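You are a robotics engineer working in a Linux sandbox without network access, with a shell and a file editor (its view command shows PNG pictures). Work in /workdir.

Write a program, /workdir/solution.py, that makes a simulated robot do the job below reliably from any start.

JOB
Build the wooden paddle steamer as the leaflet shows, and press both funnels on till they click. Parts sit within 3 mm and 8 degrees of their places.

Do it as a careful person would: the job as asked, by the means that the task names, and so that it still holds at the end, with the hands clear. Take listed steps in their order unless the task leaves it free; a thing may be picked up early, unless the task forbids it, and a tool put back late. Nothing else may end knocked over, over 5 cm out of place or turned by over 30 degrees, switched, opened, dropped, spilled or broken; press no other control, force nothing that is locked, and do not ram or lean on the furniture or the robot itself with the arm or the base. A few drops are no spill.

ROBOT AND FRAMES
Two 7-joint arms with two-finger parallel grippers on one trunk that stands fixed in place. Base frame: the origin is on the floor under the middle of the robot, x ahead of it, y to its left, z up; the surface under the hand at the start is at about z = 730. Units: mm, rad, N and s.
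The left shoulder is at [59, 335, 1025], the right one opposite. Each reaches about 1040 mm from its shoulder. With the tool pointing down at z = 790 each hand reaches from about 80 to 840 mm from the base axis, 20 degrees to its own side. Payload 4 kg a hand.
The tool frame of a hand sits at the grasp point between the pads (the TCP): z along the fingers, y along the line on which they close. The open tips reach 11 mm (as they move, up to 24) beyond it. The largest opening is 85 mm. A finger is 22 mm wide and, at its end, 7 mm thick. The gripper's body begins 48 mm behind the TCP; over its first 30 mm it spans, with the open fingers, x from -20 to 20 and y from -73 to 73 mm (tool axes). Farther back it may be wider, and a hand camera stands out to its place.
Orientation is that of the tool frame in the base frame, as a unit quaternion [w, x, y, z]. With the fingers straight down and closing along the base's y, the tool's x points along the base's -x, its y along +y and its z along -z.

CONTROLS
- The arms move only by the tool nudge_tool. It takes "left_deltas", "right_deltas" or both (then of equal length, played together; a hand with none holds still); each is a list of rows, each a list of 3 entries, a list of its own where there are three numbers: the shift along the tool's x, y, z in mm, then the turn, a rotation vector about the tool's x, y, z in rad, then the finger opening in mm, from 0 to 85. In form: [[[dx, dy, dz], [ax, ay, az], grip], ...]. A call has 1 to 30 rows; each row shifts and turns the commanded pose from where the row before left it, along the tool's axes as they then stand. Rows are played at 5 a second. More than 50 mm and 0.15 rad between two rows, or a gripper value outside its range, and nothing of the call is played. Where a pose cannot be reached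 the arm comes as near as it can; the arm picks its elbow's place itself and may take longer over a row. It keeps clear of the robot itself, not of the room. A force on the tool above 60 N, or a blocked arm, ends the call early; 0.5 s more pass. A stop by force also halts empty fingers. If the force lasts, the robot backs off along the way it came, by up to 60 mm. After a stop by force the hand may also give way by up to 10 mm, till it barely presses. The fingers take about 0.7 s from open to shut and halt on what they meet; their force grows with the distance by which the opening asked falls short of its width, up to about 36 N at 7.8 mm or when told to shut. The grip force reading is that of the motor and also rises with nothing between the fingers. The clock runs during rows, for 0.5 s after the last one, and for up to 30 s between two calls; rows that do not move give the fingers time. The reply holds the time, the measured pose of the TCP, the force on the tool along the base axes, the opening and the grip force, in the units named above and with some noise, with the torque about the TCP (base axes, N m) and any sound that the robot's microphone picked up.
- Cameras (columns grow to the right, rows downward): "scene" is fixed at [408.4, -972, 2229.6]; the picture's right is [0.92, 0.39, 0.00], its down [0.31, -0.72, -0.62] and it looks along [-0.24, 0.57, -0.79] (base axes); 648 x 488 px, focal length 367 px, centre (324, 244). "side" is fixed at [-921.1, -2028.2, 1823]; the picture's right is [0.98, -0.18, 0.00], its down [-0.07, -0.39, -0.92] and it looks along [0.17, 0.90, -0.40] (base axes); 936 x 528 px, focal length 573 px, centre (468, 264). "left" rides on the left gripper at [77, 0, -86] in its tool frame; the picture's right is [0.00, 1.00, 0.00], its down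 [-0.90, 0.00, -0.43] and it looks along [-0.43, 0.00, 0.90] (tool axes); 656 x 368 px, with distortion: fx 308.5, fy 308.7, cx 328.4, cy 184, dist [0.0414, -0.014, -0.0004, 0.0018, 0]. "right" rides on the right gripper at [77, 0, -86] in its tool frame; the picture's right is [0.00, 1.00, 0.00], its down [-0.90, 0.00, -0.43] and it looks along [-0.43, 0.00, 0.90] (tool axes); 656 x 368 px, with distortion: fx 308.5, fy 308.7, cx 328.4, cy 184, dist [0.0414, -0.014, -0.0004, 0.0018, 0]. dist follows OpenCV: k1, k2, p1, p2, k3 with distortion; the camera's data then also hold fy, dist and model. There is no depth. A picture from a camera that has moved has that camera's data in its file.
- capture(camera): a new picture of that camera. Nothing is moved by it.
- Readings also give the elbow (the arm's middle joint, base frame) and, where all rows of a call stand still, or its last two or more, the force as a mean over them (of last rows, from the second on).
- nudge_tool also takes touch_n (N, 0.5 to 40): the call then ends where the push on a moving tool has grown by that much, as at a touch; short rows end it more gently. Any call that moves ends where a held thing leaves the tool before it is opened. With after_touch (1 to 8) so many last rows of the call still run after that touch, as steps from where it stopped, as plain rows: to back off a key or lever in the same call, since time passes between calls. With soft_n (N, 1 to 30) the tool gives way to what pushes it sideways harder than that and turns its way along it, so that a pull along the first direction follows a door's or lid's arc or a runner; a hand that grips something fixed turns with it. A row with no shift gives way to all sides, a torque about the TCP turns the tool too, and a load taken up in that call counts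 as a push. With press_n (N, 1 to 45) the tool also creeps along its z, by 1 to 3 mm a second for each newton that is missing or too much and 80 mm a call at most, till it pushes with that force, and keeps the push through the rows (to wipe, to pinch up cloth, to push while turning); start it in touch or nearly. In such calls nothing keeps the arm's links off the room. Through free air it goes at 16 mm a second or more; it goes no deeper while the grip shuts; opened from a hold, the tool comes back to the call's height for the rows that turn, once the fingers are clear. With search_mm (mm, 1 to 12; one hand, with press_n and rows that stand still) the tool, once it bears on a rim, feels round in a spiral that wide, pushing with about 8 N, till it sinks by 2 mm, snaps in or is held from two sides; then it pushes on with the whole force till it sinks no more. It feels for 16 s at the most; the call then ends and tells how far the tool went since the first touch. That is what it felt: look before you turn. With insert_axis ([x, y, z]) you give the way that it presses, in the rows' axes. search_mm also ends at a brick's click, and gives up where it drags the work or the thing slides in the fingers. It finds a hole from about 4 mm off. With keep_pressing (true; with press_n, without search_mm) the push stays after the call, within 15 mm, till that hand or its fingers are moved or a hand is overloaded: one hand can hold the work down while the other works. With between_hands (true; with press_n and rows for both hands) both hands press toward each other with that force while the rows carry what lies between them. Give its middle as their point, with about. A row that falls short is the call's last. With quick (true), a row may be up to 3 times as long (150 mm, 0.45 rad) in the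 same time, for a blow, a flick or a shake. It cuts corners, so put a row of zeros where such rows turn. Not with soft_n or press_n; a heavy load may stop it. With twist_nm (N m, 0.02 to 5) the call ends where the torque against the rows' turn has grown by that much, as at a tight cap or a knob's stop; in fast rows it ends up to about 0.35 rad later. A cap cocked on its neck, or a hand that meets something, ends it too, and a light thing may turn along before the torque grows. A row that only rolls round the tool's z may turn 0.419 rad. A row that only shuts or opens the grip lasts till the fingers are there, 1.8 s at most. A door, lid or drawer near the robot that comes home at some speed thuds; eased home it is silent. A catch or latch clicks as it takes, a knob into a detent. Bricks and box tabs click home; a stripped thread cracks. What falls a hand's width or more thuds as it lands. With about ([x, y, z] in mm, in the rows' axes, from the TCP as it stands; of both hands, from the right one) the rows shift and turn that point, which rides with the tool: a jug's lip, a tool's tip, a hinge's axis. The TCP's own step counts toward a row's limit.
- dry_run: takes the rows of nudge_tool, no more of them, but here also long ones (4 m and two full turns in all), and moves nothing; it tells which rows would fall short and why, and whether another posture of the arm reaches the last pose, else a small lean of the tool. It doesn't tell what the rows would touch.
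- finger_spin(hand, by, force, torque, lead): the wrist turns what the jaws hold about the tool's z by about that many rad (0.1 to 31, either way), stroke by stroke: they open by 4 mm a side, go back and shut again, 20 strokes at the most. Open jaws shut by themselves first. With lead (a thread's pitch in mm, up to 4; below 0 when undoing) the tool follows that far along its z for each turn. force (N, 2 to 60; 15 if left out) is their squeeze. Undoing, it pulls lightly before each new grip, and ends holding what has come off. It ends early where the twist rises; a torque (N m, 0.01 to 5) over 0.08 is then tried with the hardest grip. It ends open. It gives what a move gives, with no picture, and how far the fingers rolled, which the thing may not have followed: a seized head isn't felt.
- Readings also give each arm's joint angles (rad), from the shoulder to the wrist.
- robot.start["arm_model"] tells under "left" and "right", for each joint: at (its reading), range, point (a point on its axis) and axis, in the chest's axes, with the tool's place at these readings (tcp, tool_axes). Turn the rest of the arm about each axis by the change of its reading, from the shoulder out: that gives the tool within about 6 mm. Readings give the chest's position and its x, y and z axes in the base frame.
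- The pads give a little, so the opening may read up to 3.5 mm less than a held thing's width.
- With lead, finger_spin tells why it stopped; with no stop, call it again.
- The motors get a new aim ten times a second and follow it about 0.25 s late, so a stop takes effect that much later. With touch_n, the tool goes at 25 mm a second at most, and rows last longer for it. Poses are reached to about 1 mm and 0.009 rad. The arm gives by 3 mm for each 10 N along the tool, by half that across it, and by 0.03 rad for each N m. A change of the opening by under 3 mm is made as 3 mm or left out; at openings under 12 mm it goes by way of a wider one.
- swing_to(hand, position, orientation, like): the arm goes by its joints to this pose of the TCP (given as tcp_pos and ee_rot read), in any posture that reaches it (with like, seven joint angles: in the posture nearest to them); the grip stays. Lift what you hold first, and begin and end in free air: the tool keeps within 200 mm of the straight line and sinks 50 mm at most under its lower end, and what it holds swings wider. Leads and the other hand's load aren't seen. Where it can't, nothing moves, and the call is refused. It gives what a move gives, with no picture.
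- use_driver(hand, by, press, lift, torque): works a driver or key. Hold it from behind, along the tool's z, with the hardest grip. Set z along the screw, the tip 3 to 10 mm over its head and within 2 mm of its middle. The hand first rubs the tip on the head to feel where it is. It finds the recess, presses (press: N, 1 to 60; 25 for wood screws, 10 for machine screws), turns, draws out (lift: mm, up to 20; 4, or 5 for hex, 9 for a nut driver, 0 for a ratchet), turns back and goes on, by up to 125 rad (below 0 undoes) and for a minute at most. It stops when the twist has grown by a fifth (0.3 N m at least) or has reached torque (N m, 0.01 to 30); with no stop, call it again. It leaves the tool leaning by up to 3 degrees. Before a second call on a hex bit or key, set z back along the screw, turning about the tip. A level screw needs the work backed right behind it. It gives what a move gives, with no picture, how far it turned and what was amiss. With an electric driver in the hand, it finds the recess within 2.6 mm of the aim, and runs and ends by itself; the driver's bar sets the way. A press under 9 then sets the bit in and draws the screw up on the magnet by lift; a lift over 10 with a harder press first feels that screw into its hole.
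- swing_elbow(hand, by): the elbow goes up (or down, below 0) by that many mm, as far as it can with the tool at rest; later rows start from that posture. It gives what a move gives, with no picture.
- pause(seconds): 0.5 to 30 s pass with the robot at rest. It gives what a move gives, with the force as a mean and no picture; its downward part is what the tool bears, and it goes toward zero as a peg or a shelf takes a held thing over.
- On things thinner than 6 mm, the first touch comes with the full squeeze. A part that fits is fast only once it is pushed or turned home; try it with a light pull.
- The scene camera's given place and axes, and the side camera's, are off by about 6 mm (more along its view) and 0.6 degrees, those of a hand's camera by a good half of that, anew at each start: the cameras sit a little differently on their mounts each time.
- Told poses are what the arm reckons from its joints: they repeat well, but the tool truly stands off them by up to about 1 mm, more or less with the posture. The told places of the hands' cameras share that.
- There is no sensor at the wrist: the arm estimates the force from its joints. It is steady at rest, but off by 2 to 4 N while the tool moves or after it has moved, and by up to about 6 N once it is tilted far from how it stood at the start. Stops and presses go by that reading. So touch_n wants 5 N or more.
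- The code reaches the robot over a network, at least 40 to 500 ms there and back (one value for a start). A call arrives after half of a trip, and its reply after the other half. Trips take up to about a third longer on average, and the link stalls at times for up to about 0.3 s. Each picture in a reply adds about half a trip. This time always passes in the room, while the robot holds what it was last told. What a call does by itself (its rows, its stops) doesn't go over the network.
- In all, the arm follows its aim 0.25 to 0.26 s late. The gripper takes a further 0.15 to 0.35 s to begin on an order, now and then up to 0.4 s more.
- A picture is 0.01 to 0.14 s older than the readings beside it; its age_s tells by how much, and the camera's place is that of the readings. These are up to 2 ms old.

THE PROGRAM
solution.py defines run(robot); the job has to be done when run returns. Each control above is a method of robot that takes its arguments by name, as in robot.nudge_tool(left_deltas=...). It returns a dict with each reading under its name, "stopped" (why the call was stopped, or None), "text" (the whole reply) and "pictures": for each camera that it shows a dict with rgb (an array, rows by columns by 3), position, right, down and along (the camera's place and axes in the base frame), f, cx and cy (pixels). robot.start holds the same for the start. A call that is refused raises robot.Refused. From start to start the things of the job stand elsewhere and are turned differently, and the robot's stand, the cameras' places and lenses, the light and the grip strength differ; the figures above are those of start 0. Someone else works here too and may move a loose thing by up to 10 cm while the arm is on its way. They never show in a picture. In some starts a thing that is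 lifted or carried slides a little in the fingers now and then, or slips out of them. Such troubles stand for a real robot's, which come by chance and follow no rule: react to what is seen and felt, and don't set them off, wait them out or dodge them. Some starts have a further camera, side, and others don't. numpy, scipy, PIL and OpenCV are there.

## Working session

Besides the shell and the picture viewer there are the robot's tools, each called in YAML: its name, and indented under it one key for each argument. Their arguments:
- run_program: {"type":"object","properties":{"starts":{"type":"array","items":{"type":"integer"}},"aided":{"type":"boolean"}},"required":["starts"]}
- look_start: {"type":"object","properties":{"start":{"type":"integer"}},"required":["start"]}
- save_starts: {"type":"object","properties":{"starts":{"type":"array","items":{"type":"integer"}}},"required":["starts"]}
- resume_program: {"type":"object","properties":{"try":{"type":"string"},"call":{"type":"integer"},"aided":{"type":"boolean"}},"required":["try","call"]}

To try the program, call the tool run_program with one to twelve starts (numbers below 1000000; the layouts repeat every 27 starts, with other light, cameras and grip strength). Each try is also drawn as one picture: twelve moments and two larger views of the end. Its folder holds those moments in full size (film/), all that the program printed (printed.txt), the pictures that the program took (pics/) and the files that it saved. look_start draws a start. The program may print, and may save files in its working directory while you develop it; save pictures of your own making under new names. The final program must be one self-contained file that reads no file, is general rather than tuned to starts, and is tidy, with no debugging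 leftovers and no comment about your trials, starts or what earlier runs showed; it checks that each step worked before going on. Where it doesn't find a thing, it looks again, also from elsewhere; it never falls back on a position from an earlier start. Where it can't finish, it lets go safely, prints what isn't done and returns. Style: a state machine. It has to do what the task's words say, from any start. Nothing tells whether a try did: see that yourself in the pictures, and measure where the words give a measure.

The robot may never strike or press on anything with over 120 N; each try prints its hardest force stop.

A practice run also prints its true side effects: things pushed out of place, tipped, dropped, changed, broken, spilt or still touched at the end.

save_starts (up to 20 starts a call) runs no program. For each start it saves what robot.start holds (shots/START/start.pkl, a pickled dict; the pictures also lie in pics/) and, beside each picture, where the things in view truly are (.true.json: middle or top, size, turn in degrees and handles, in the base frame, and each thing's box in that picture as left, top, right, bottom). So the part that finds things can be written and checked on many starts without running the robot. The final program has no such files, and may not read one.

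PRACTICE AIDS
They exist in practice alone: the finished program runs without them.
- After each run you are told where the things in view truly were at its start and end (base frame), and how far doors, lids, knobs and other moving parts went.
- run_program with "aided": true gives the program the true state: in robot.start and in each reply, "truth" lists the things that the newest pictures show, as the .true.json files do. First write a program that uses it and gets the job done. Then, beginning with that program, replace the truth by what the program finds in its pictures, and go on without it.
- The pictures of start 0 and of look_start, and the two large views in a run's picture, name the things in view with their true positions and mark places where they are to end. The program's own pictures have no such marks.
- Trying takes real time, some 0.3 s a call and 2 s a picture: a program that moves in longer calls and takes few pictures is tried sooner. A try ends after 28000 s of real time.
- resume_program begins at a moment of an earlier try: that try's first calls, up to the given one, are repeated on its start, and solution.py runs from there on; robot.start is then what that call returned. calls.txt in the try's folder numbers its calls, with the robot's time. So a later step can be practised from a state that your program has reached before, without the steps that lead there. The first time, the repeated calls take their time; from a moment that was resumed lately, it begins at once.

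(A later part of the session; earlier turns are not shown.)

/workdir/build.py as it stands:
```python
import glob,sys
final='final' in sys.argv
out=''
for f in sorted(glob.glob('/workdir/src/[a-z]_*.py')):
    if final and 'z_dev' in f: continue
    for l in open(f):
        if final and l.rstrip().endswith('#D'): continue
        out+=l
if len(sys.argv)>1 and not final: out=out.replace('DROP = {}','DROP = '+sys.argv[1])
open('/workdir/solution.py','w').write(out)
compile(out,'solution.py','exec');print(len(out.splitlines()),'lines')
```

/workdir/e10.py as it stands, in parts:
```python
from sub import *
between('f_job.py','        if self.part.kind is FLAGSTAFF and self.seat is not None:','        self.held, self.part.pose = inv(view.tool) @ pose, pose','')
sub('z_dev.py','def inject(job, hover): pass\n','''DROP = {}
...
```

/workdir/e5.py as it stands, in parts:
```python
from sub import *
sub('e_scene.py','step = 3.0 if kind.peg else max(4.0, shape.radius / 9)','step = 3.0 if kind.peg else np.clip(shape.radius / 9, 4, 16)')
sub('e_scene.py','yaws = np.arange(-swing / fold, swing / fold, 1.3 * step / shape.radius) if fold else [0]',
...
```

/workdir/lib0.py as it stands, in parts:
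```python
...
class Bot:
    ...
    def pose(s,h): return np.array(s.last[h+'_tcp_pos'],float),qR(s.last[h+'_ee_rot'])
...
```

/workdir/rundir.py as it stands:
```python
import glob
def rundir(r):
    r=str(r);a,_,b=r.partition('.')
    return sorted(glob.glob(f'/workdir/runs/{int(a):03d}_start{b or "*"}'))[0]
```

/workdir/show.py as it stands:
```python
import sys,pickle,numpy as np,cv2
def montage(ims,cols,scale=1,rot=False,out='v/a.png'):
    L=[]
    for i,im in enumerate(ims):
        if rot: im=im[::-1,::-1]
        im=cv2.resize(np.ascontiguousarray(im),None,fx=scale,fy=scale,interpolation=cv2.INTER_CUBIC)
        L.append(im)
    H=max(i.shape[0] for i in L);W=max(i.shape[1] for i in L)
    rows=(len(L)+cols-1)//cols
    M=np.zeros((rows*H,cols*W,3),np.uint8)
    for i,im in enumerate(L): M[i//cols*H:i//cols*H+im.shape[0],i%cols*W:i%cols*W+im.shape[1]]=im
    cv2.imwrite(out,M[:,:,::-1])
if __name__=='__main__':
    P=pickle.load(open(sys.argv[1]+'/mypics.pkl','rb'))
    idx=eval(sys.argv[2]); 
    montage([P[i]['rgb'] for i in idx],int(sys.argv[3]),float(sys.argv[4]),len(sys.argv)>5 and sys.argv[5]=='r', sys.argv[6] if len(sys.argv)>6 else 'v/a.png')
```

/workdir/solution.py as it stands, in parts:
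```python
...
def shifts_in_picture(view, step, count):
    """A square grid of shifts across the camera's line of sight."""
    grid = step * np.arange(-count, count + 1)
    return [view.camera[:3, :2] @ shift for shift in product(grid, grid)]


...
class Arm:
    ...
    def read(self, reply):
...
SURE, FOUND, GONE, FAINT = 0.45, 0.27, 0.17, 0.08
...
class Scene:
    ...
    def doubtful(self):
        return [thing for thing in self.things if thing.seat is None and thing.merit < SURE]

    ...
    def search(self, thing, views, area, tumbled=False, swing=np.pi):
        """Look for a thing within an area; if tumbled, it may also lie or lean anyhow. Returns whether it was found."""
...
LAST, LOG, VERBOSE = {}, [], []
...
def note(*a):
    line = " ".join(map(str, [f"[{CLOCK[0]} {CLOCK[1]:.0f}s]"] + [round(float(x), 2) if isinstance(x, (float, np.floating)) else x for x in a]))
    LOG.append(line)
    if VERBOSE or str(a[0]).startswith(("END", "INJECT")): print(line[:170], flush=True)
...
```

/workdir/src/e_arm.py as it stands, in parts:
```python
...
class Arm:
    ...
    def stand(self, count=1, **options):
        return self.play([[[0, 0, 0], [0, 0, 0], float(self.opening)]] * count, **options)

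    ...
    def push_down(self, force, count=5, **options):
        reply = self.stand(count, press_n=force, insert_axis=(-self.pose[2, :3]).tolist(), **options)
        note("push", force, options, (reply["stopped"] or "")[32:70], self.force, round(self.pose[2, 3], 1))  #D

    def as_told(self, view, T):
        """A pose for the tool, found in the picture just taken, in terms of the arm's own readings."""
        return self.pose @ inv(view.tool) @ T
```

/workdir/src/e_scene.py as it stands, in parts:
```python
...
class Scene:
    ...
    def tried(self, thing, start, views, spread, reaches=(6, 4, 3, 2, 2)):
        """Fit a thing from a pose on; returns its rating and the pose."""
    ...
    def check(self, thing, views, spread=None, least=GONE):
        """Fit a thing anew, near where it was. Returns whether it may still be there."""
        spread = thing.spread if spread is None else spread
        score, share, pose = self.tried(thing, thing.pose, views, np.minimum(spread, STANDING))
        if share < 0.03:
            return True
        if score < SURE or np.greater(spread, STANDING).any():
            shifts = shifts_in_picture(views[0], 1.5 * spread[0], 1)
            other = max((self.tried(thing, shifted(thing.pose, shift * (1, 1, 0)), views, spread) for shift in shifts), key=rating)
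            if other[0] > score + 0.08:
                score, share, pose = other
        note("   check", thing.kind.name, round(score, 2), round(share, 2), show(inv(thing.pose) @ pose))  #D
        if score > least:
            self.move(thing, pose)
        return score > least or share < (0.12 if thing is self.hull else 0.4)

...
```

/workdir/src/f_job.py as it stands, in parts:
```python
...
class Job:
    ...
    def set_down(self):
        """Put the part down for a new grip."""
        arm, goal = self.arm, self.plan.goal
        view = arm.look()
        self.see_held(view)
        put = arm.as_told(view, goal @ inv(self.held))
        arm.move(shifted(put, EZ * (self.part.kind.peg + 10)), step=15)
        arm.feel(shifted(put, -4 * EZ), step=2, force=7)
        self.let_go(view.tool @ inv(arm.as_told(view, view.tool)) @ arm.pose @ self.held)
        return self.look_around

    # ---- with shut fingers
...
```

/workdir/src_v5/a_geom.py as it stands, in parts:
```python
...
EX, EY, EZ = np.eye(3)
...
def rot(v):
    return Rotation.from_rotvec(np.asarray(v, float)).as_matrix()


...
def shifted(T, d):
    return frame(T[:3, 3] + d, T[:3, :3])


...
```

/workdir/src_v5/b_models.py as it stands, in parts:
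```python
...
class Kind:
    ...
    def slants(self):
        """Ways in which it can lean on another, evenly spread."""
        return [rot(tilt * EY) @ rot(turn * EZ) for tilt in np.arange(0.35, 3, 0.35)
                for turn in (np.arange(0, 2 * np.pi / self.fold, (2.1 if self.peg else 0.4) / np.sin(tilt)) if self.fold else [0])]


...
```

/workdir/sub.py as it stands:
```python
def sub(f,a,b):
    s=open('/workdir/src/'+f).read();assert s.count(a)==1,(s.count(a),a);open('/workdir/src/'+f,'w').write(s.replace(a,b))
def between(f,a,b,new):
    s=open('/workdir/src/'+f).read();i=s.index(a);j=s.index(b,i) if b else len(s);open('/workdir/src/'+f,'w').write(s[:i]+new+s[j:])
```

```bash
cd /workdir && cat > ed.py <<'E'
from sub import *
sub('f_job.py','''        """Put the part down for a new grip."""''','''        """Put the part down for a new grip. It may tip as it is let go, so its pose counts as doubtful."""''')
sub('f_job.py','''@ arm.pose @ self.held)
        return self.look_around''','''@ arm.pose @ self.held)
        self.part.merit = FOUND
        return self.look_around''')
E
python ed.py && python build.py final && python - <<'E'
import ast,re,collections
s=open('/workdir/solution.py').read();t=ast.parse(s)
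words=collections.Counter(re.findall(r'[A-Za-z_]\w*',re.sub(r'""".*?"""|#[^\n]*','',s,flags=re.S)))
defs=set()
for n in ast.walk(t):
    if isinstance(n,(ast.FunctionDef,ast.ClassDef)): defs.add(n.name)
    if isinstance(n,ast.Name) and isinstance(n.ctx,ast.Store): defs.add(n.id)
    if isinstance(n,ast.Attribute) and isinstance(n.ctx,ast.Store): defs.add(n.attr)
    if isinstance(n,ast.alias): defs.add(n.asname or n.name)
    if isinstance(n,ast.arg): defs.add(n.arg)
print('once',[d for d in defs if words[d]<2])
for f in ast.walk(t):
    if isinstance(f,ast.FunctionDef):
        st={n.id for n in ast.walk(f) if isinstance(n,ast.Name) and isinstance(n.ctx,ast.Store)}|{a.arg for a in f.args.args};ld={n.id for n in ast.walk(f) if isinstance(n,ast.Name) and isinstance(n.ctx,ast.Load)}
        if st-ld-{'_','self'}: print('unused',f.name,st-ld-{'_','self'})
print([(i+1,len(l)) for i,l in enumerate(s.splitlines()) if len(l)>130],len(s.splitlines()))
print([l for l in s.splitlines() if re.search(r'note\(|show\(|#D|inject|truth|open\(|print\(',l)])
E
sed -n 1,45p solution.py
```

```text
2106 lines
once ['run']
unused push_down {'reply'}
[(459, 131), (1361, 131)] 2106
['        print("Not done: " + "; ".join(undone) if undone else "The steamer is built.")', '            print(f"{state.__name__}: {trouble}")']
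from contextlib import suppress
from functools import cached_property, lru_cache
from itertools import product
from operator import itemgetter

import cv2
import numpy as np
from scipy.optimize import linprog
from scipy.spatial import ConvexHull, KDTree
from scipy.spatial.transform import Rotation

# ---------------------------------------------------------------- geometry

EX, EY, EZ = np.eye(3)
UPRIGHT = 0.995
rating = itemgetter(0)


def rot(v):
    return Rotation.from_rotvec(np.asarray(v, float)).as_matrix()


def rotvec(R):
    return Rotation.from_matrix(R).as_rotvec()


def unit(v):
    v = np.asarray(v, float)
    return v / (np.linalg.norm(v, axis=-1, keepdims=True) + 1e-12)


def frame(p=(0, 0, 0), R=None):
    T = np.eye(4)
    T[:3, 3] = p
    if R is not None:
        T[:3, :3] = R
    return T


def planar(x, y, z, yaw):
    return frame((x, y, z), rot(EZ * yaw))


def yawed(yaw):
    return planar(0, 0, 0, yaw)
```

```bash
cd /workdir && cat build.py; head -8 src/a_geom.py; sed -n '459p;1361p' solution.py; sed -n 45,128p src/a_geom.py; sed -n 1,40p src/b_models.py; sed -n 75,105p src/b_models.py
```

```text
import glob,sys
final='final' in sys.argv
out=''
for f in sorted(glob.glob('/workdir/src/[a-z]_*.py')):
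    if final and 'z_dev' in f: continue
    for l in open(f):
        if final and l.rstrip().endswith('#D'): continue
        out+=l
if len(sys.argv)>1 and not final: out=out.replace('DROP = {}','DROP = '+sys.argv[1])
open('/workdir/solution.py','w').write(out)
compile(out,'solution.py','exec');print(len(out.splitlines()),'lines')
from contextlib import suppress
from functools import cached_property, lru_cache
from itertools import product
from operator import itemgetter

import cv2
import numpy as np
from scipy.optimize import linprog
                for turn in (np.arange(0, 2 * np.pi / self.fold, (2.1 if self.peg else 0.4) / np.sin(tilt)) if self.fold else [0])]
            other = max((self.tried(thing, shifted(thing.pose, shift * (1, 1, 0)), views, spread) for shift in shifts), key=rating)
    return planar(0, 0, 0, yaw)


def even_turns(count):
    return np.array([yawed(2 * np.pi * i / count) for i in range(count)])


def inv(T):
    return frame(-T[:3, :3].T @ T[:3, 3], T[:3, :3].T)


def apply(T, P):
    return np.asarray(P, float) @ T[:3, :3].T + T[:3, 3]


def shifted(T, d):
    return frame(T[:3, 3] + d, T[:3, :3])


def twisted(T, d, about=None):
    """T shifted by d[:3] and turned by d[3:] about a point, in the outer frame's axes."""
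    about = T[:3, 3] if about is None else about
    R = rot(d[3:])
    return frame(R @ (T[:3, 3] - about) + about + d[:3], R @ T[:3, :3])


def yaw_of(T):
    return np.arctan2(T[1, 0], T[0, 0])


def wrapped(a):
    return (a + np.pi) % (2 * np.pi) - np.pi


def apart(A, B):
    """Distance and angle between two poses."""
    return np.linalg.norm(A[:3, 3] - B[:3, 3]), np.linalg.norm(rotvec(A[:3, :3].T @ B[:3, :3]))


def angle(a, b):
    return np.arccos(np.clip(unit(a) @ unit(b), -1, 1))


def levelling(up):
    """The shortest turn that makes this direction point up."""
    return rot(unit(np.cross(up, EZ) + 1e-6 * EY) * angle(up, EZ))


def circle(r, x=0.0, y=0.0, n=24):
    a = np.arange(n) * 2 * np.pi / n
    r = r * 2 / (1 + np.cos(np.pi / n))
    return np.c_[x + r * np.cos(a), y + r * np.sin(a)]


def oblong(x0, x1, y0, y1):
    return np.array([(x0, y0), (x1, y0), (x1, y1), (x0, y1)], float)


def square(h, x=0.0, y=0.0):
    return oblong(x - h, x + h, y - h, y + h)


def mirrored(half):
    """An outline from its half-widths, given as (x, y) from stern to bow."""
    half = np.array(half, float)
    return np.vstack([half * (1, -1), half[::-1]])


def at(outline, z):
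    return np.c_[outline, np.full(len(outline), float(z))]


class Shape:
    """A rigid thing: convex solids, and the edges that a camera may see on it."""

    def __init__(self, spacing=2.5, grain=1.8, skin=0.25):
        self.spacing, self.grain, self.skin = spacing, grain, skin
        self.solids = []
        self.volumes = []
        self.faces = []
        self.marks = []
        self.lines = []

    def loft(self, rings, colours, edges=True, cap=None):


# ---------------------------------------------------------------- the hand and the kit

TABLE = 730.0
BOARD_THICKNESS = 9.0
DECK = 52.0
HOLDER_HEIGHT = 22.0
PAD_LENGTH, PAD_WIDTH = 36.5, 22.0
FULL_OPENING = 85


def tip_reach(opening):
    """How far the finger tips stand beyond the TCP; the linkage swings them forward as they shut."""
    return np.sqrt(57.5 ** 2 - (opening / 2 - 5.7) ** 2) - 33.4


@lru_cache(maxsize=None)
def hand_shape(opening):
    """The gripper, its camera and the wrist in the tool frame, at a whole number of millimetres."""
    half, tip = opening / 2, tip_reach(opening)
    crank = np.radians(-7 + 46 * (1 - opening / FULL_OPENING))
    knuckle = np.array([30.6 + 31.7 * np.cos(crank), -83.5 + 31.7 * np.sin(crank)])
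    joint, heel = np.array([half + 7.5, tip - 43.5]), np.array([half + 25.5, tip - 50.5])
    shape = Shape(1.5, grain=4.0, skin=-1.2)

    def plate(side, thickness, outline):
        outline = np.asarray(outline, float)
        outline = outline[ConvexHull(outline).vertices] * (side, 1)
        shape.loft([np.c_[np.full(len(outline), x), outline] for x in (-thickness, thickness)], "black", edges=False)

    def link(*ends):
        return np.vstack([circle(r, *end, n=8) for end, r in ends])

    for side in (-1, 1):
        plate(side, 11, oblong(half, half + 7, tip - PAD_LENGTH, tip))
        plate(side, 8, oblong(half + 7, half + 13, tip - 40, tip - 6))
        plate(side, 15, link((joint, 7), (heel, 6.5)))
        plate(side, 14, link((heel, 6.5), (knuckle, 8)))
        plate(side, 14, link((joint, 6), ((13.2, -77.5), 7)))
    for x, radius, height in ((-139, 2.9, 9), (-111, 2.9, 9), (-58, 3.85, 62), (-16, 3.85, 62), (160, 2.9, 11.5)):
        pin(x, 0, radius, height)
    shape.loft([at(square(h, 52), DECK + z) for h, z in ((4, 0), (4, 54.2), (2.8, 56))], "wood")
    for x in (-180, 120):
        shape.mark(at(circle(2.85, x, 0, 12), DECK + 0.06), EZ, "black")
    return shape.done()


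def plank_shape(half_length, half_width, height, colour):
    """The saloon and the sun deck: square aft, rounded forward, with holes for the three posts."""
    nose = [(half_length - 18.7 * (1 - np.sin(t)), half_width * np.cos(t)) for t in np.linspace(0, 1.55, 9)]
    shape = Shape().prism(mirrored([(-half_length, half_width)] + nose), 0, height, colour)
    for z, normal in ((0, -EZ), (height, EZ)):
        for hole in (circle(3.95, -61, 0, 16), circle(3.95, -19, 0, 16), square(4.1, 49)):
            shape.mark(at(hole, z), normal, "black")
    return shape


def saloon_shape():
    shape = plank_shape(85.2, 25.2, 30, "white")
    for i, side in product(range(9), (-1, 1)):
        window = oblong(-75.2, -66.7, 12.9, 22.4) + (15.48 * i, 0)
        shape.mark(np.insert(window, 1, 25.2 * side, axis=1), side * EY, "black")
    return shape.done()


def funnel_shape():
    shape = Shape(2.0).turned([(13, z) for z in (0, 44, 50, 61.9)], ["yellow", "red", "black"], n=32)
    return shape.mark(at(circle(4.2, n=12), 0), -EZ, "black").done()
```

```bash
cd /workdir && cat > ed.py <<'E'
from sub import *
sub('a_geom.py','from contextlib import suppress\n','''"""Builds the wooden paddle steamer in the leaflet's order.

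Shapes of the kit are fitted to the hand cameras' pictures (View, Scene), grips and routes are planned round
what was found (Site, plans, route), and a state machine (Job) takes, aligns, inserts and checks each part.
"""
from contextlib import suppress
''')
sub('b_models.py','''        return [rot(tilt * EY) @ rot(turn * EZ) for tilt in np.arange(0.35, 3, 0.35)
                for turn in (np.arange(0, 2 * np.pi / self.fold, (2.1 if self.peg else 0.4) / np.sin(tilt)) if self.fold else [0])]
''','''        step = 2.1 if self.peg else 0.4
        return [rot(tilt * EY) @ rot(turn * EZ) for tilt in np.arange(0.35, 3, 0.35)
                for turn in (np.arange(0, 2 * np.pi / self.fold, step / np.sin(tilt)) if self.fold else [0])]
''')
sub('e_scene.py','''            shifts = shifts_in_picture(views[0], 1.5 * spread[0], 1)
            other = max((self.tried(thing, shifted(thing.pose, shift * (1, 1, 0)), views, spread) for shift in shifts), key=rating)
''','''            starts = [shifted(thing.pose, shift * (1, 1, 0)) for shift in shifts_in_picture(views[0], 1.5 * spread[0], 1)]
            other = max((self.tried(thing, start, views, spread) for start in starts), key=rating)
''')
between('e_arm.py','        reply = self.stand(count, press_n','\n    def as_told','''        self.stand(count, press_n=force, insert_axis=(-self.pose[2, :3]).tolist(), **options)
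        note("push", force, options, (LAST.get("stopped") or "")[32:70], self.force, round(self.pose[2, 3], 1))  #D
''')
E
python ed.py && python build.py final && cp solution.py final_a.py && python -c "import solution" && md5sum solution.py
```

```text
2112 lines
ee4f8342fd4f22331cf3a6b2f7126c06  solution.py
```

run_program:
  starts: [36,37,38,39,40,41,42,43,44,45,46,47]

```text
start 36: the program ran to its end; ended at 483 s after 307 calls; force stops 0; side effects: none; picture: runs/034_start36/film.png
truly, at the start (base frame, mm): steamer hull middle [614.0, 51.0, 796.0], turned -86.0 degrees; saloon block middle [773.0, -56.0, 754.0], turned -83.0 degrees; sun deck middle [755.0, 179.0, 744.0], turned -88.0 degrees; wheelhouse middle [788.0, -202.0, 755.0], turned -74.0 degrees; paddle box middle [554.0, 327.0, 758.0], turned -78.0 degrees; paddle box middle [590.0, -237.0, 758.0], turned -96.0 degrees; lifeboat middle [614.0, 327.0, 748.0], turned -92.0 degrees; capstan middle [649.0, -217.0, 749.0], turned -86.0 degrees; mast middle [680.0, 380.0, 806.0], turned -86.0 degrees; flagstaff middle [676.0, 323.0, 785.0], turned 4.0 degrees; steamer funnel middle [754.0, 327.0, 770.0], turned -86.0 degrees; steamer funnel middle [713.0, -207.0, 770.0], turned -86.0 degrees; steamer project board middle [669.0, 55.0, 734.0], turned -86.0 degrees; mast holder middle [682.0, 352.0, 750.0], turned -86.0 degrees
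truly, at the end (base frame, mm): steamer hull middle [615.0, 51.0, 796.0], turned -86.0 degrees; saloon block middle [615.0, 48.0, 806.0], turned -86.0 degrees; sun deck middle [615.0, 48.0, 826.0], turned -86.0 degrees; wheelhouse middle [619.0, -1.0, 847.0], turned -86.0 degrees; paddle box middle [672.0, 55.0, 810.0], turned -86.0 degrees; paddle box middle [557.0, 46.0, 810.0], turned -85.0 degrees; lifeboat middle [606.0, 176.0, 800.0], turned 94.0 degrees; capstan middle [627.0, -109.0, 801.0], turned -86.0 degrees; mast middle [624.0, -69.0, 836.0], turned -87.0 degrees; flagstaff middle [601.0, 239.0, 815.0], turned -83.0 degrees; steamer funnel middle [611.0, 109.0, 862.0], turned -86.0 degrees; steamer funnel middle [614.0, 67.0, 862.0], turned -85.0 degrees; mast holder middle [682.0, 351.0, 750.0], turned -85.0 degrees
The steamer is built.

start 37: the program ran to its end; ended at 460 s after 286 calls; force stops 0; side effects: none; picture: runs/034_start37/film.png
truly, at the start (base frame, mm): steamer hull middle [623.0, 84.0, 796.0], turned -81.0 degrees; saloon block middle [791.0, -8.0, 754.0], turned -78.0 degrees; sun deck middle [752.0, 223.0, 744.0], turned -83.0 degrees; wheelhouse middle [819.0, -153.0, 755.0], turned -69.0 degrees; paddle box middle [539.0, 353.0, 758.0], turned -73.0 degrees; paddle box middle [625.0, -205.0, 758.0], turned -91.0 degrees; lifeboat middle [599.0, 358.0, 748.0], turned -87.0 degrees; capstan middle [682.0, -180.0, 749.0], turned -81.0 degrees; mast middle [660.0, 417.0, 806.0], turned -81.0 degrees; flagstaff middle [661.0, 360.0, 785.0], turned 9.0 degrees; steamer funnel middle [738.0, 371.0, 770.0], turned -81.0 degrees; steamer funnel middle [745.0, -165.0, 770.0], turned -81.0 degrees;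 steamer project board middle [678.0, 93.0, 734.0], turned -81.0 degrees; mast holder middle [664.0, 389.0, 750.0], turned -81.0 degrees
truly, at the end (base frame, mm): steamer hull middle [624.0, 84.0, 796.0], turned -81.0 degrees; saloon block middle [625.0, 81.0, 806.0], turned -81.0 degrees; sun deck middle [624.0, 81.0, 826.0], turned -81.0 degrees; wheelhouse middle [633.0, 32.0, 847.0], turned -81.0 degrees; paddle box middle [681.0, 93.0, 810.0], turned -80.0 degrees; paddle box middle [567.0, 74.0, 810.0], turned -80.0 degrees; lifeboat middle [604.0, 207.0, 800.0], turned 99.0 degrees; capstan middle [650.0, -74.0, 801.0], turned -77.0 degrees; mast middle [643.0, -35.0, 836.0], turned -80.0 degrees; flagstaff middle [593.0, 269.0, 815.0], turned -78.0 degrees; steamer funnel middle [615.0, 141.0, 862.0], turned -80.0 degrees; steamer funnel middle [621.0, 99.0, 862.0], turned -82.0 degrees; mast holder middle [665.0, 390.0, 750.0], turned -82.0 degrees
The steamer is built.

start 38: the program ran to its end; ended at 582 s after 308 calls; force stops 0; side effects: none; picture: runs/034_start38/film.png
truly, at the start (base frame, mm): steamer hull middle [618.0, 108.0, 796.0], turned -82.0 degrees; saloon block middle [784.0, 12.0, 754.0], turned -79.0 degrees; sun deck middle [750.0, 245.0, 744.0], turned -84.0 degrees; wheelhouse middle [809.0, -133.0, 755.0], turned -70.0 degrees; paddle box middle [539.0, 379.0, 758.0], turned -74.0 degrees; paddle box middle [614.0, -181.0, 758.0], turned -92.0 degrees; lifeboat middle [599.0, 383.0, 748.0], turned -88.0 degrees; capstan middle [671.0, -157.0, 749.0], turned -82.0 degrees; mast middle [662.0, 440.0, 806.0], turned -82.0 degrees; flagstaff middle [661.0, 384.0, 785.0], turned 8.0 degrees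; steamer funnel middle [739.0, 393.0, 770.0], turned -82.0 degrees; steamer funnel middle [735.0, -143.0, 770.0], turned -82.0 degrees; mast holder middle [666.0, 413.0, 750.0], turned -82.0 degrees; steamer project board middle [673.0, 116.0, 734.0], turned -82.0 degrees
truly, at the end (base frame, mm): steamer hull middle [619.0, 108.0, 796.0], turned -82.0 degrees; saloon block middle [620.0, 105.0, 806.0], turned -82.0 degrees; sun deck middle [620.0, 104.0, 826.0], turned -82.0 degrees; wheelhouse middle [627.0, 56.0, 847.0], turned -82.0 degrees; paddle box middle [677.0, 116.0, 810.0], turned -82.0 degrees; paddle box middle [562.0, 99.0, 810.0], turned -82.0 degrees; lifeboat middle [602.0, 231.0, 800.0], turned 98.0 degrees; capstan middle [642.0, -51.0, 801.0], turned -83.0 degrees; mast middle [636.0, -11.0, 836.0], turned -82.0 degrees; flagstaff middle [593.0, 294.0, 815.0], turned -82.0 degrees; steamer funnel middle [611.0, 165.0, 862.0], turned -82.0 degrees; steamer funnel middle [617.0, 123.0, 862.0], turned -87.0 degrees; mast holder middle [666.0, 413.0, 750.0], turned -82.0 degrees
The steamer is built.

start 39: the program ran to its end; ended at 557 s after 307 calls; force stops 0; side effects: none; picture: runs/034_start39/film.png
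truly, at the start (base frame, mm): steamer hull middle [600.0, -19.0, 796.0], turned -91.0 degrees; saloon block middle [748.0, -139.0, 754.0], turned -88.0 degrees; sun deck middle [751.0, 96.0, 744.0], turned -93.0 degrees; wheelhouse middle [751.0, -286.0, 755.0], turned -79.0 degrees; paddle box middle [564.0, 261.0, 758.0], turned -83.0 degrees; paddle box middle [550.0, -303.0, 758.0], turned -101.0 degrees; lifeboat middle [624.0, 256.0, 748.0], turned -97.0 degrees; capstan middle [611.0, -289.0, 749.0], turned -91.0 degrees; mast middle [695.0, 302.0, 806.0], turned -91.0 degrees; flagstaff middle [685.0, 247.0, 785.0], turned -1.0 degrees; steamer funnel middle [764.0, 243.0, 770.0], turned -91.0 degrees; steamer funnel middle [676.0, -285.0, 770.0], turned -91.0 degrees; mast holder middle [694.0, 274.0, 750.0], turned -91.0 degrees; steamer project board middle [655.0, -20.0, 734.0], turned -91.0 degrees
truly, at the end (base frame, mm): steamer hull middle [600.0, -19.0, 796.0], turned -91.0 degrees; saloon block middle [601.0, -22.0, 806.0], turned -91.0 degrees; sun deck middle [601.0, -22.0, 826.0], turned -91.0 degrees; wheelhouse middle [600.0, -71.0, 847.0], turned -91.0 degrees; paddle box middle [542.0, -18.0, 810.0], turned -91.0 degrees; paddle box middle [658.0, -20.0, 810.0], turned -91.0 degrees; lifeboat middle [602.0, 106.0, 800.0], turned 89.0 degrees; mast middle [598.0, -139.0, 836.0], turned -92.0 degrees; flagstaff middle [603.0, 169.0, 815.0], turned -89.0 degrees; steamer funnel middle [601.0, 39.0, 862.0], turned -96.0 degrees; steamer funnel middle [601.0, -3.0, 862.0], turned -89.0 degrees
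approach: the paddle box is not where it was
The steamer is built.

start 40: the program ran to its end; ended at 552 s after 315 calls; force stops 0; side effects: none; picture: runs/034_start40/film.png
truly, at the start (base frame, mm): steamer hull middle [600.0, 86.0, 796.0], turned -83.0 degrees; saloon block middle [764.0, -12.0, 754.0], turned -80.0 degrees; sun deck middle [734.0, 221.0, 744.0], turned -85.0 degrees; wheelhouse middle [787.0, -158.0, 755.0], turned -71.0 degrees; paddle box middle [525.0, 358.0, 758.0], turned -75.0 degrees; paddle box middle [592.0, -203.0, 758.0], turned -93.0 degrees; lifeboat middle [585.0, 361.0, 748.0], turned -89.0 degrees; capstan middle [649.0, -180.0, 749.0], turned -83.0 degrees; mast middle [649.0, 417.0, 806.0], turned -83.0 degrees; flagstaff middle [647.0, 361.0, 785.0], turned 7.0 degrees; steamer funnel middle [725.0, 369.0, 770.0], turned -83.0 degrees; steamer funnel middle [713.0, -167.0, 770.0], turned -83.0 degrees; mast holder middle [652.0, 390.0, 750.0], turned -83.0 degrees
truly, at the end (base frame, mm): steamer hull middle [601.0, 86.0, 796.0], turned -83.0 degrees; saloon block middle [601.0, 83.0, 806.0], turned -83.0 degrees; sun deck middle [601.0, 83.0, 826.0], turned -83.0 degrees; wheelhouse middle [608.0, 34.0, 847.0], turned -83.0 degrees; paddle box middle [543.0, 78.0, 810.0], turned -83.0 degrees; paddle box middle [658.0, 93.0, 810.0], turned 97.0 degrees; lifeboat middle [585.0, 210.0, 800.0], turned 97.0 degrees; mast middle [616.0, -33.0, 836.0], turned -84.0 degrees; flagstaff middle [576.0, 273.0, 815.0], turned -81.0 degrees; steamer funnel middle [593.0, 143.0, 862.0], turned -83.0 degrees; steamer funnel middle [599.0, 102.0, 862.0], turned -81.0 degrees; mast holder middle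 [652.0, 390.0, 750.0], turned -83.0 degrees
approach: the paddle box is not where it was
The steamer is built.

start 41: the program ran to its end; ended at 508 s after 296 calls; force stops 0; side effects: none; picture: runs/034_start41/film.png
truly, at the start (base frame, mm): steamer hull middle [596.0, -96.0, 796.0], turned -98.0 degrees; saloon block middle [729.0, -233.0, 754.0], turned -95.0 degrees; sun deck middle [761.0, 0.0, 744.0], turned -100.0 degrees; wheelhouse middle [715.0, -380.0, 755.0], turned -86.0 degrees; paddle box middle [594.0, 187.0, 758.0], turned -90.0 degrees; paddle box middle [514.0, -373.0, 758.0], turned -108.0 degrees; lifeboat middle [653.0, 174.0, 748.0], turned -104.0 degrees; capstan middle [575.0, -366.0, 749.0], turned -98.0 degrees; mast middle [729.0, 212.0, 806.0], turned -98.0 degrees; flagstaff middle [713.0, 157.0, 785.0], turned -8.0 degrees; steamer funnel middle [790.0, 145.0, 770.0], turned -98.0 degrees; steamer funnel middle [640.0, -370.0, 770.0], turned -98.0 degrees; steamer project board middle [651.0, -104.0, 734.0], turned -98.0 degrees; mast holder middle [725.0, 184.0, 750.0], turned -98.0 degrees
truly, at the end (base frame, mm): steamer hull middle [597.0, -96.0, 796.0], turned -98.0 degrees; saloon block middle [597.0, -99.0, 806.0], turned -98.0 degrees; sun deck middle [597.0, -99.0, 826.0], turned -98.0 degrees; wheelhouse middle [590.0, -148.0, 847.0], turned -97.0 degrees; paddle box middle [539.0, -89.0, 810.0], turned -98.0 degrees; paddle box middle [655.0, -104.0, 810.0], turned -98.0 degrees; lifeboat middle [614.0, 28.0, 800.0], turned 82.0 degrees; capstan middle [576.0, -255.0, 801.0], turned -98.0 degrees; mast middle [581.0, -215.0, 836.0], turned -98.0 degrees; flagstaff middle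 [622.0, 91.0, 815.0], turned -97.0 degrees; steamer funnel middle [599.0, -80.0, 862.0], turned -82.0 degrees; steamer funnel middle [605.0, -39.0, 862.0], turned -98.0 degrees
The steamer is built.

start 42: the program ran to its end; ended at 449 s after 284 calls; force stops 0; side effects: none; picture: runs/034_start42/film.png
truly, at the start (base frame, mm): steamer hull middle [599.0, 47.0, 796.0], turned -85.0 degrees; saloon block middle [758.0, -59.0, 754.0], turned -82.0 degrees; sun deck middle [739.0, 175.0, 744.0], turned -87.0 degrees; wheelhouse middle [775.0, -205.0, 755.0], turned -73.0 degrees; paddle box middle [537.0, 323.0, 758.0], turned -77.0 degrees; paddle box middle [577.0, -241.0, 758.0], turned -95.0 degrees; lifeboat middle [597.0, 322.0, 748.0], turned -91.0 degrees; capstan middle [636.0, -221.0, 749.0], turned -85.0 degrees; mast middle [663.0, 376.0, 806.0], turned -85.0 degrees; flagstaff middle [659.0, 319.0, 785.0], turned 5.0 degrees; steamer funnel middle [738.0, 324.0, 770.0], turned -85.0 degrees; steamer funnel middle [700.0, -211.0, 770.0], turned -85.0 degrees; mast holder middle [666.0, 348.0, 750.0], turned -85.0 degrees; steamer project board middle [654.0, 51.0, 734.0], turned -85.0 degrees
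truly, at the end (base frame, mm): steamer hull middle [600.0, 47.0, 796.0], turned -85.0 degrees; saloon block middle [600.0, 43.0, 806.0], turned -85.0 degrees; sun deck middle [600.0, 44.0, 826.0], turned -85.0 degrees; wheelhouse middle [604.0, -5.0, 847.0], turned -85.0 degrees; paddle box middle [657.0, 51.0, 810.0], turned -85.0 degrees; paddle box middle [542.0, 42.0, 810.0], turned -85.0 degrees; lifeboat middle [590.0, 171.0, 800.0], turned 94.0 degrees; capstan middle [612.0, -113.0, 801.0], turned -85.0 degrees; mast middle [609.0, -73.0, 836.0], turned -86.0 degrees; flagstaff middle [585.0, 234.0, 815.0], turned -85.0 degrees; steamer funnel middle [595.0, 104.0, 862.0], turned -86.0 degrees; steamer funnel middle [598.0, 62.0, 862.0], turned -82.0 degrees; mast holder middle [665.0, 348.0, 750.0], turned -86.0 degrees
The steamer is built.

start 43: the program ran to its end; ended at 620 s after 322 calls; force stops 0; side effects: none; picture: runs/034_start43/film.png
truly, at the start (base frame, mm): steamer hull middle [615.0, 73.0, 796.0], turned -82.0 degrees; saloon block middle [779.0, -24.0, 754.0], turned -79.0 degrees; sun deck middle [748.0, 209.0, 744.0], turned -84.0 degrees; wheelhouse middle [804.0, -169.0, 755.0], turned -70.0 degrees; paddle box middle [538.0, 345.0, 758.0], turned -74.0 degrees; paddle box middle [608.0, -215.0, 758.0], turned -92.0 degrees; lifeboat middle [598.0, 348.0, 748.0], turned -88.0 degrees; capstan middle [666.0, -192.0, 749.0], turned -82.0 degrees; mast middle [661.0, 405.0, 806.0], turned -82.0 degrees; flagstaff middle [660.0, 349.0, 785.0], turned 8.0 degrees; steamer funnel middle [738.0, 357.0, 770.0], turned -82.0 degrees; steamer funnel middle [729.0, -179.0, 770.0], turned -82.0 degrees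; mast holder middle [665.0, 377.0, 750.0], turned -82.0 degrees; steamer project board middle [669.0, 80.0, 734.0], turned -82.0 degrees
truly, at the end (base frame, mm): steamer hull middle [615.0, 73.0, 796.0], turned -82.0 degrees; saloon block middle [616.0, 70.0, 806.0], turned -82.0 degrees; sun deck middle [616.0, 70.0, 826.0], turned -82.0 degrees; wheelhouse middle [622.0, 21.0, 847.0], turned -82.0 degrees; paddle box middle [673.0, 81.0, 810.0], turned -82.0 degrees; paddle box middle [558.0, 65.0, 810.0], turned -82.0 degrees; lifeboat middle [599.0, 197.0, 800.0], turned 98.0 degrees; capstan middle [637.0, -85.0, 802.0], turned -83.0 degrees; mast middle [632.0, -46.0, 837.0], turned -83.0 degrees; flagstaff middle [590.0, 260.0, 815.0], turned -79.0 degrees; steamer funnel middle [608.0, 130.0, 862.0], turned -82.0 degrees; steamer funnel middle [613.0, 89.0, 862.0], turned -81.0 degrees; mast holder middle [665.0, 377.0, 750.0], turned -82.0 degrees
approach: the capstan is not where it was
The steamer is built.

start 44: the program ran to its end; ended at 533 s after 313 calls; force stops 0; side effects: none; picture: runs/034_start44/film.png
truly, at the start (base frame, mm): steamer hull middle [616.0, 78.0, 796.0], turned -84.0 degrees; saloon block middle [778.0, -24.0, 754.0], turned -81.0 degrees; sun deck middle [754.0, 210.0, 744.0], turned -86.0 degrees; wheelhouse middle [797.0, -170.0, 755.0], turned -72.0 degrees; paddle box middle [548.0, 353.0, 758.0], turned -76.0 degrees; paddle box middle [601.0, -210.0, 758.0], turned -94.0 degrees; lifeboat middle [608.0, 354.0, 748.0], turned -90.0 degrees; capstan middle [659.0, -189.0, 749.0], turned -84.0 degrees; mast middle [673.0, 409.0, 806.0], turned -84.0 degrees; flagstaff middle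 [670.0, 352.0, 785.0], turned 6.0 degrees; steamer funnel middle [749.0, 358.0, 770.0], turned -84.0 degrees; steamer funnel middle [723.0, -177.0, 770.0], turned -84.0 degrees; mast holder middle [676.0, 381.0, 750.0], turned -84.0 degrees; steamer project board middle [671.0, 84.0, 734.0], turned -84.0 degrees
truly, at the end (base frame, mm): steamer hull middle [617.0, 78.0, 796.0], turned -84.0 degrees; saloon block middle [618.0, 75.0, 806.0], turned -84.0 degrees; sun deck middle [618.0, 75.0, 826.0], turned -84.0 degrees; wheelhouse middle [622.0, 26.0, 847.0], turned -84.0 degrees; paddle box middle [675.0, 84.0, 810.0], turned -84.0 degrees; paddle box middle [560.0, 72.0, 810.0], turned -84.0 degrees; lifeboat middle [605.0, 203.0, 800.0], turned 96.0 degrees; capstan middle [634.0, -81.0, 801.0], turned -85.0 degrees; mast middle [629.0, -42.0, 836.0], turned -85.0 degrees; flagstaff middle [598.0, 266.0, 815.0], turned -82.0 degrees; steamer funnel middle [611.0, 136.0, 862.0], turned -87.0 degrees; steamer funnel middle [616.0, 94.0, 862.0], turned -84.0 degrees; mast holder middle [676.0, 380.0, 750.0], turned -84.0 degrees
The steamer is built.

start 45: the program ran to its end; ended at 627 s after 327 calls; force stops 0; side effects: none; picture: runs/034_start45/film.png
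truly, at the start (base frame, mm): steamer hull middle [626.0, 91.0, 796.0], turned -82.0 degrees; saloon block middle [791.0, -6.0, 754.0], turned -79.0 degrees; sun deck middle [759.0, 227.0, 744.0], turned -84.0 degrees; wheelhouse middle [816.0, -150.0, 755.0], turned -70.0 degrees; paddle box middle [548.0, 363.0, 758.0], turned -74.0 degrees; paddle box middle [621.0, -198.0, 758.0], turned -92.0 degrees; lifeboat middle [608.0, 366.0, 748.0], turned -88.0 degrees; capstan middle [678.0, -175.0, 749.0], turned -82.0 degrees; mast middle [671.0, 423.0, 806.0], turned -82.0 degrees; flagstaff middle [670.0, 366.0, 785.0], turned 8.0 degrees; steamer funnel middle [749.0, 375.0, 770.0], turned -82.0 degrees; steamer funnel middle [742.0, -161.0, 770.0], turned -82.0 degrees; steamer project board middle [681.0, 98.0, 734.0], turned -82.0 degrees; mast holder middle [675.0, 395.0, 750.0], turned -82.0 degrees
truly, at the end (base frame, mm): steamer hull middle [627.0, 91.0, 796.0], turned -82.0 degrees; saloon block middle [628.0, 88.0, 806.0], turned -82.0 degrees; sun deck middle [627.0, 88.0, 826.0], turned -82.0 degrees; wheelhouse middle [634.0, 39.0, 847.0], turned -82.0 degrees; paddle box middle [685.0, 99.0, 810.0], turned -82.0 degrees; paddle box middle [570.0, 82.0, 810.0], turned -82.0 degrees; lifeboat middle [610.0, 215.0, 800.0], turned 98.0 degrees; capstan middle [649.0, -68.0, 801.0], turned -81.0 degrees; mast middle [644.0, -28.0, 836.0], turned -93.0 degrees; flagstaff middle [601.0, 277.0, 815.0], turned -81.0 degrees; steamer funnel middle [619.0, 148.0, 862.0], turned -87.0 degrees; steamer funnel middle [625.0, 106.0, 862.0], turned -82.0 degrees; mast holder middle [675.0, 395.0, 750.0], turned -82.0 degrees
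approach: the paddle box is not where it was
The steamer is built.

start 46: the program ran to its end; ended at 538 s after 293 calls; force stops 0; side effects: none; picture: runs/034_start46/film.png
truly, at the start (base frame, mm): steamer hull middle [626.0, -98.0, 796.0], turned -99.0 degrees; saloon block middle [757.0, -238.0, 754.0], turned -96.0 degrees; sun deck middle [792.0, -5.0, 744.0], turned -101.0 degrees; wheelhouse middle [739.0, -384.0, 755.0], turned -87.0 degrees; paddle box middle [629.0, 184.0, 758.0], turned -91.0 degrees; paddle box middle [538.0, -373.0, 758.0], turned -109.0 degrees; lifeboat middle [687.0, 170.0, 748.0], turned -105.0 degrees; capstan middle [600.0, -368.0, 749.0], turned -99.0 degrees; mast middle [764.0, 207.0, 806.0], turned -99.0 degrees; flagstaff middle [747.0, 153.0, 785.0], turned -9.0 degrees; steamer funnel middle [824.0, 139.0, 770.0], turned -99.0 degrees; steamer funnel middle [665.0, -373.0, 770.0], turned -99.0 degrees; mast holder middle [759.0, 180.0, 750.0], turned -99.0 degrees; steamer project board middle [680.0, -107.0, 734.0], turned -99.0 degrees
truly, at the end (base frame, mm): steamer hull middle [626.0, -98.0, 796.0], turned -99.0 degrees; saloon block middle [626.0, -101.0, 806.0], turned -99.0 degrees; sun deck middle [626.0, -102.0, 826.0], turned -99.0 degrees; wheelhouse middle [618.0, -150.0, 847.0], turned -99.0 degrees; paddle box middle [569.0, -90.0, 810.0], turned -98.0 degrees; paddle box middle [684.0, -107.0, 810.0], turned -99.0 degrees; lifeboat middle [646.0, 25.0, 800.0], turned 81.0 degrees; capstan middle [602.0, -256.0, 801.0], turned -98.0 degrees; mast middle [608.0, -217.0, 836.0], turned -99.0 degrees; flagstaff middle [655.0, 88.0, 815.0], turned -99.0 degrees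; steamer funnel middle [629.0, -83.0, 862.0], turned -174.0 degrees; steamer funnel middle [635.0, -41.0, 862.0], turned -102.0 degrees
The steamer is built.

start 47: the program ran to its end; ended at 542 s after 293 calls; force stops 0; side effects: none; picture: runs/034_start47/film.png
truly, at the start (base frame, mm): steamer hull middle [634.0, 64.0, 796.0], turned -85.0 degrees; saloon block middle [794.0, -40.0, 754.0], turned -82.0 degrees; sun deck middle [772.0, 194.0, 744.0], turned -87.0 degrees; wheelhouse middle [812.0, -186.0, 755.0], turned -73.0 degrees; paddle box middle [568.0, 339.0, 758.0], turned -77.0 degrees; paddle box middle [615.0, -224.0, 758.0], turned -95.0 degrees; lifeboat middle [628.0, 339.0, 748.0], turned -91.0 degrees; capstan middle [673.0, -204.0, 749.0], turned -85.0 degrees; mast middle [694.0, 393.0, 806.0], turned -85.0 degrees; flagstaff middle [690.0, 337.0, 785.0], turned 5.0 degrees; steamer funnel middle [769.0, 342.0, 770.0], turned -85.0 degrees; steamer funnel middle [737.0, -193.0, 770.0], turned -85.0 degrees; mast holder middle [696.0, 366.0, 750.0], turned -85.0 degrees
truly, at the end (base frame, mm): steamer hull middle [634.0, 63.0, 796.0], turned -85.0 degrees; saloon block middle [635.0, 60.0, 806.0], turned -85.0 degrees; sun deck middle [635.0, 60.0, 826.0], turned -85.0 degrees; wheelhouse middle [639.0, 12.0, 847.0], turned -85.0 degrees; paddle box middle [577.0, 58.0, 810.0], turned -85.0 degrees; paddle box middle [692.0, 69.0, 810.0], turned -85.0 degrees; lifeboat middle [622.0, 188.0, 800.0], turned 95.0 degrees; capstan middle [649.0, -96.0, 801.0], turned -86.0 degrees; mast middle [645.0, -56.0, 836.0], turned -85.0 degrees; flagstaff middle [616.0, 251.0, 815.0], turned -82.0 degrees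; steamer funnel middle [629.0, 121.0, 862.0], turned -82.0 degrees; steamer funnel middle [633.0, 79.0, 862.0], turned -87.0 degrees; mast holder middle [696.0, 366.0, 750.0], turned -85.0 degrees
The steamer is built.
```

```bash
cd /workdir && md5sum solution.py final_a.py && ls runs/034_start39 && ls runs/034_start39/pics | tail -8 && cat > fin2.py <<'E'
import sys,glob,cv2,numpy as np
from show import montage
from rundir import rundir
ims=[]
for r in sys.argv[2:]:
    for f in sorted(glob.glob(rundir(r)+'/pics/*.*g'))[-3:][:int(sys.argv[1])]:
        im=(255*(cv2.imread(f)[...,::-1]/255)**.8).astype('u1').copy();cv2.putText(im,r,(3,18),0,.6,(255,255,0),2);ims.append(im)
montage(ims,2,1)
E
python fin2.py 2 34.39 34.40
```

```text
ee4f8342fd4f22331cf3a6b2f7126c06  solution.py
ee4f8342fd4f22331cf3a6b2f7126c06  final_a.py
calls.txt
film
film.png
pics
printed.txt
solution.py
332_left.json
332_left.png
336_left.json
336_left.png
339_left.json
339_left.png
343_left.json
343_left.png
```

View /workdir/v/a.png

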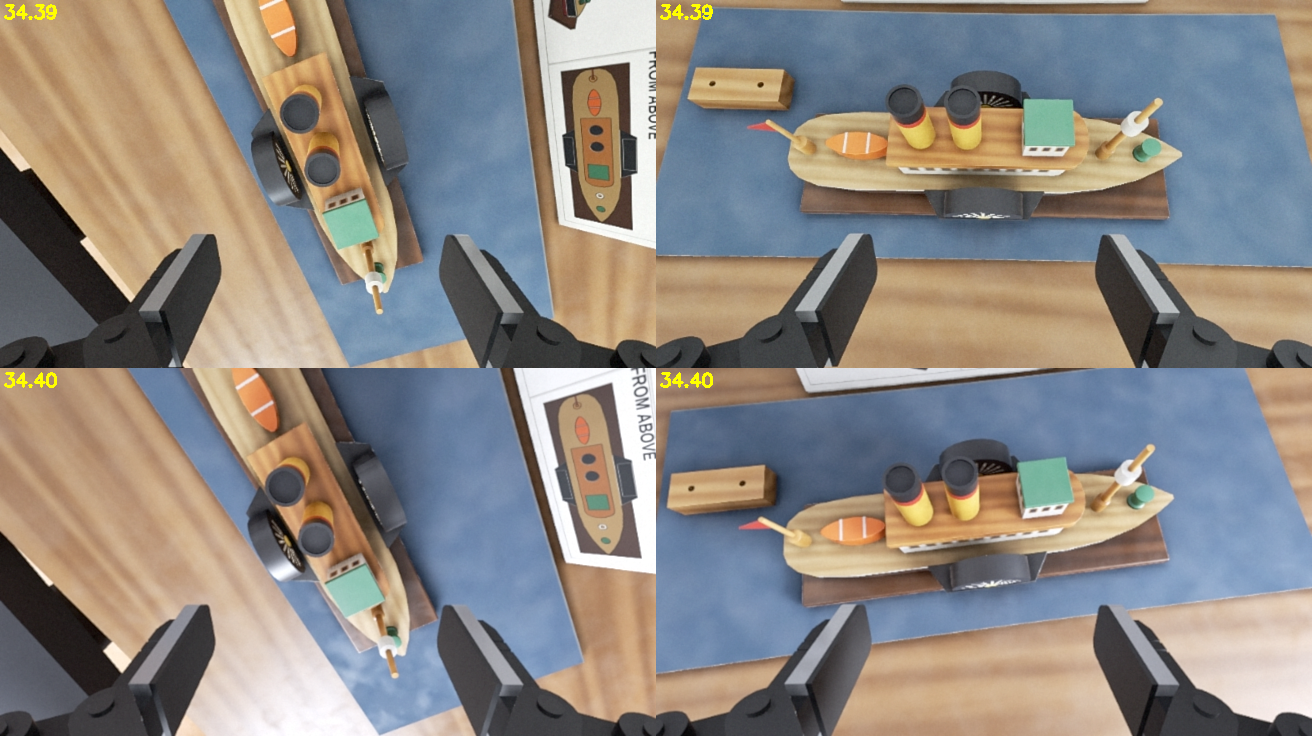

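```bash
cd /workdir && cat > meas.py <<'E'
import sys,numpy as np
S=np.array([(3,0),(52,0),(0,58),(0,-58),(-125,0),(160,0),(120,0),(-188.4,0),(-58,0),(-16,0)])
for l in sys.stdin:
    n,hx,hy,a,*p=map(float,l.split());a=np.radians(a);P=(np.reshape(p,(-1,2))-(hx,hy))@np.array([[np.cos(a),-np.sin(a)],[np.sin(a),np.cos(a)]])
    print(int(n),len(P),'parts, worst mm',np.linalg.norm(P[:,None]-S,axis=2).min(1).max().round(1))
E
python meas.py <<'E'
36 615 51 -86 615 48 615 48 619 -1 672 55 557 46 606 176 627 -109 624 -69 601 239 611 109 614 67
37 624 84 -81 625 81 624 81 633 32 681 93 567 74 604 207 650 -74 643 -35 593 269 615 141 621 99
38 619 108 -82 620 105 620 104 627 56 677 116 562 99 602 231 642 -51 636 -11 593 294 611 165 617 123
39 600 -19 -91 601 -22 601 -22 600 -71 542 -18 658 -20 602 106 598 -139 603 169 601 39 601 -3
40 601 86 -83 601 83 601 83 608 34 543 78 658 93 585 210 616 -33 576 273 593 143 599 102
41 597 -96 -98 597 -99 597 -99 590 -148 539 -89 655 -104 614 28 576 -255 581 -215 622 91 599 -80 605 -39
42 600 47 -85 600 43 600 44 604 -5 657 51 542 42 590 171 612 -113 609 -73 585 234 595 104 598 62
43 615 73 -82 616 70 616 70 622 21 673 81 558 65 599 197 637 -85 632 -46 590 260 608 130 613 89
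44 617 78 -84 618 75 618 75 622 26 675 84 560 72 605 203 634 -81 629 -42 598 266 611 136 616 94
45 627 91 -82 628 88 627 88 634 39 685 99 570 82 610 215 649 -68 644 -28 601 277 619 148 625 106
46 626 -98 -99 626 -101 626 -102 618 -150 569 -90 684 -107 646 25 602 -256 608 -217 655 88 629 -83 635 -41
47 634 63 -85 635 60 635 60 639 12 577 58 692 69 622 188 649 -96 645 -56 616 251 629 121 633 79
E
```

```text
36 11 parts, worst mm 1.0
37 11 parts, worst mm 1.9
38 11 parts, worst mm 1.2
39 10 parts, worst mm 1.1
40 10 parts, worst mm 2.0
41 11 parts, worst mm 1.4
42 11 parts, worst mm 2.0
43 11 parts, worst mm 1.4
44 11 parts, worst mm 1.3
45 11 parts, worst mm 1.0
46 11 parts, worst mm 1.1
47 11 parts, worst mm 1.6
```

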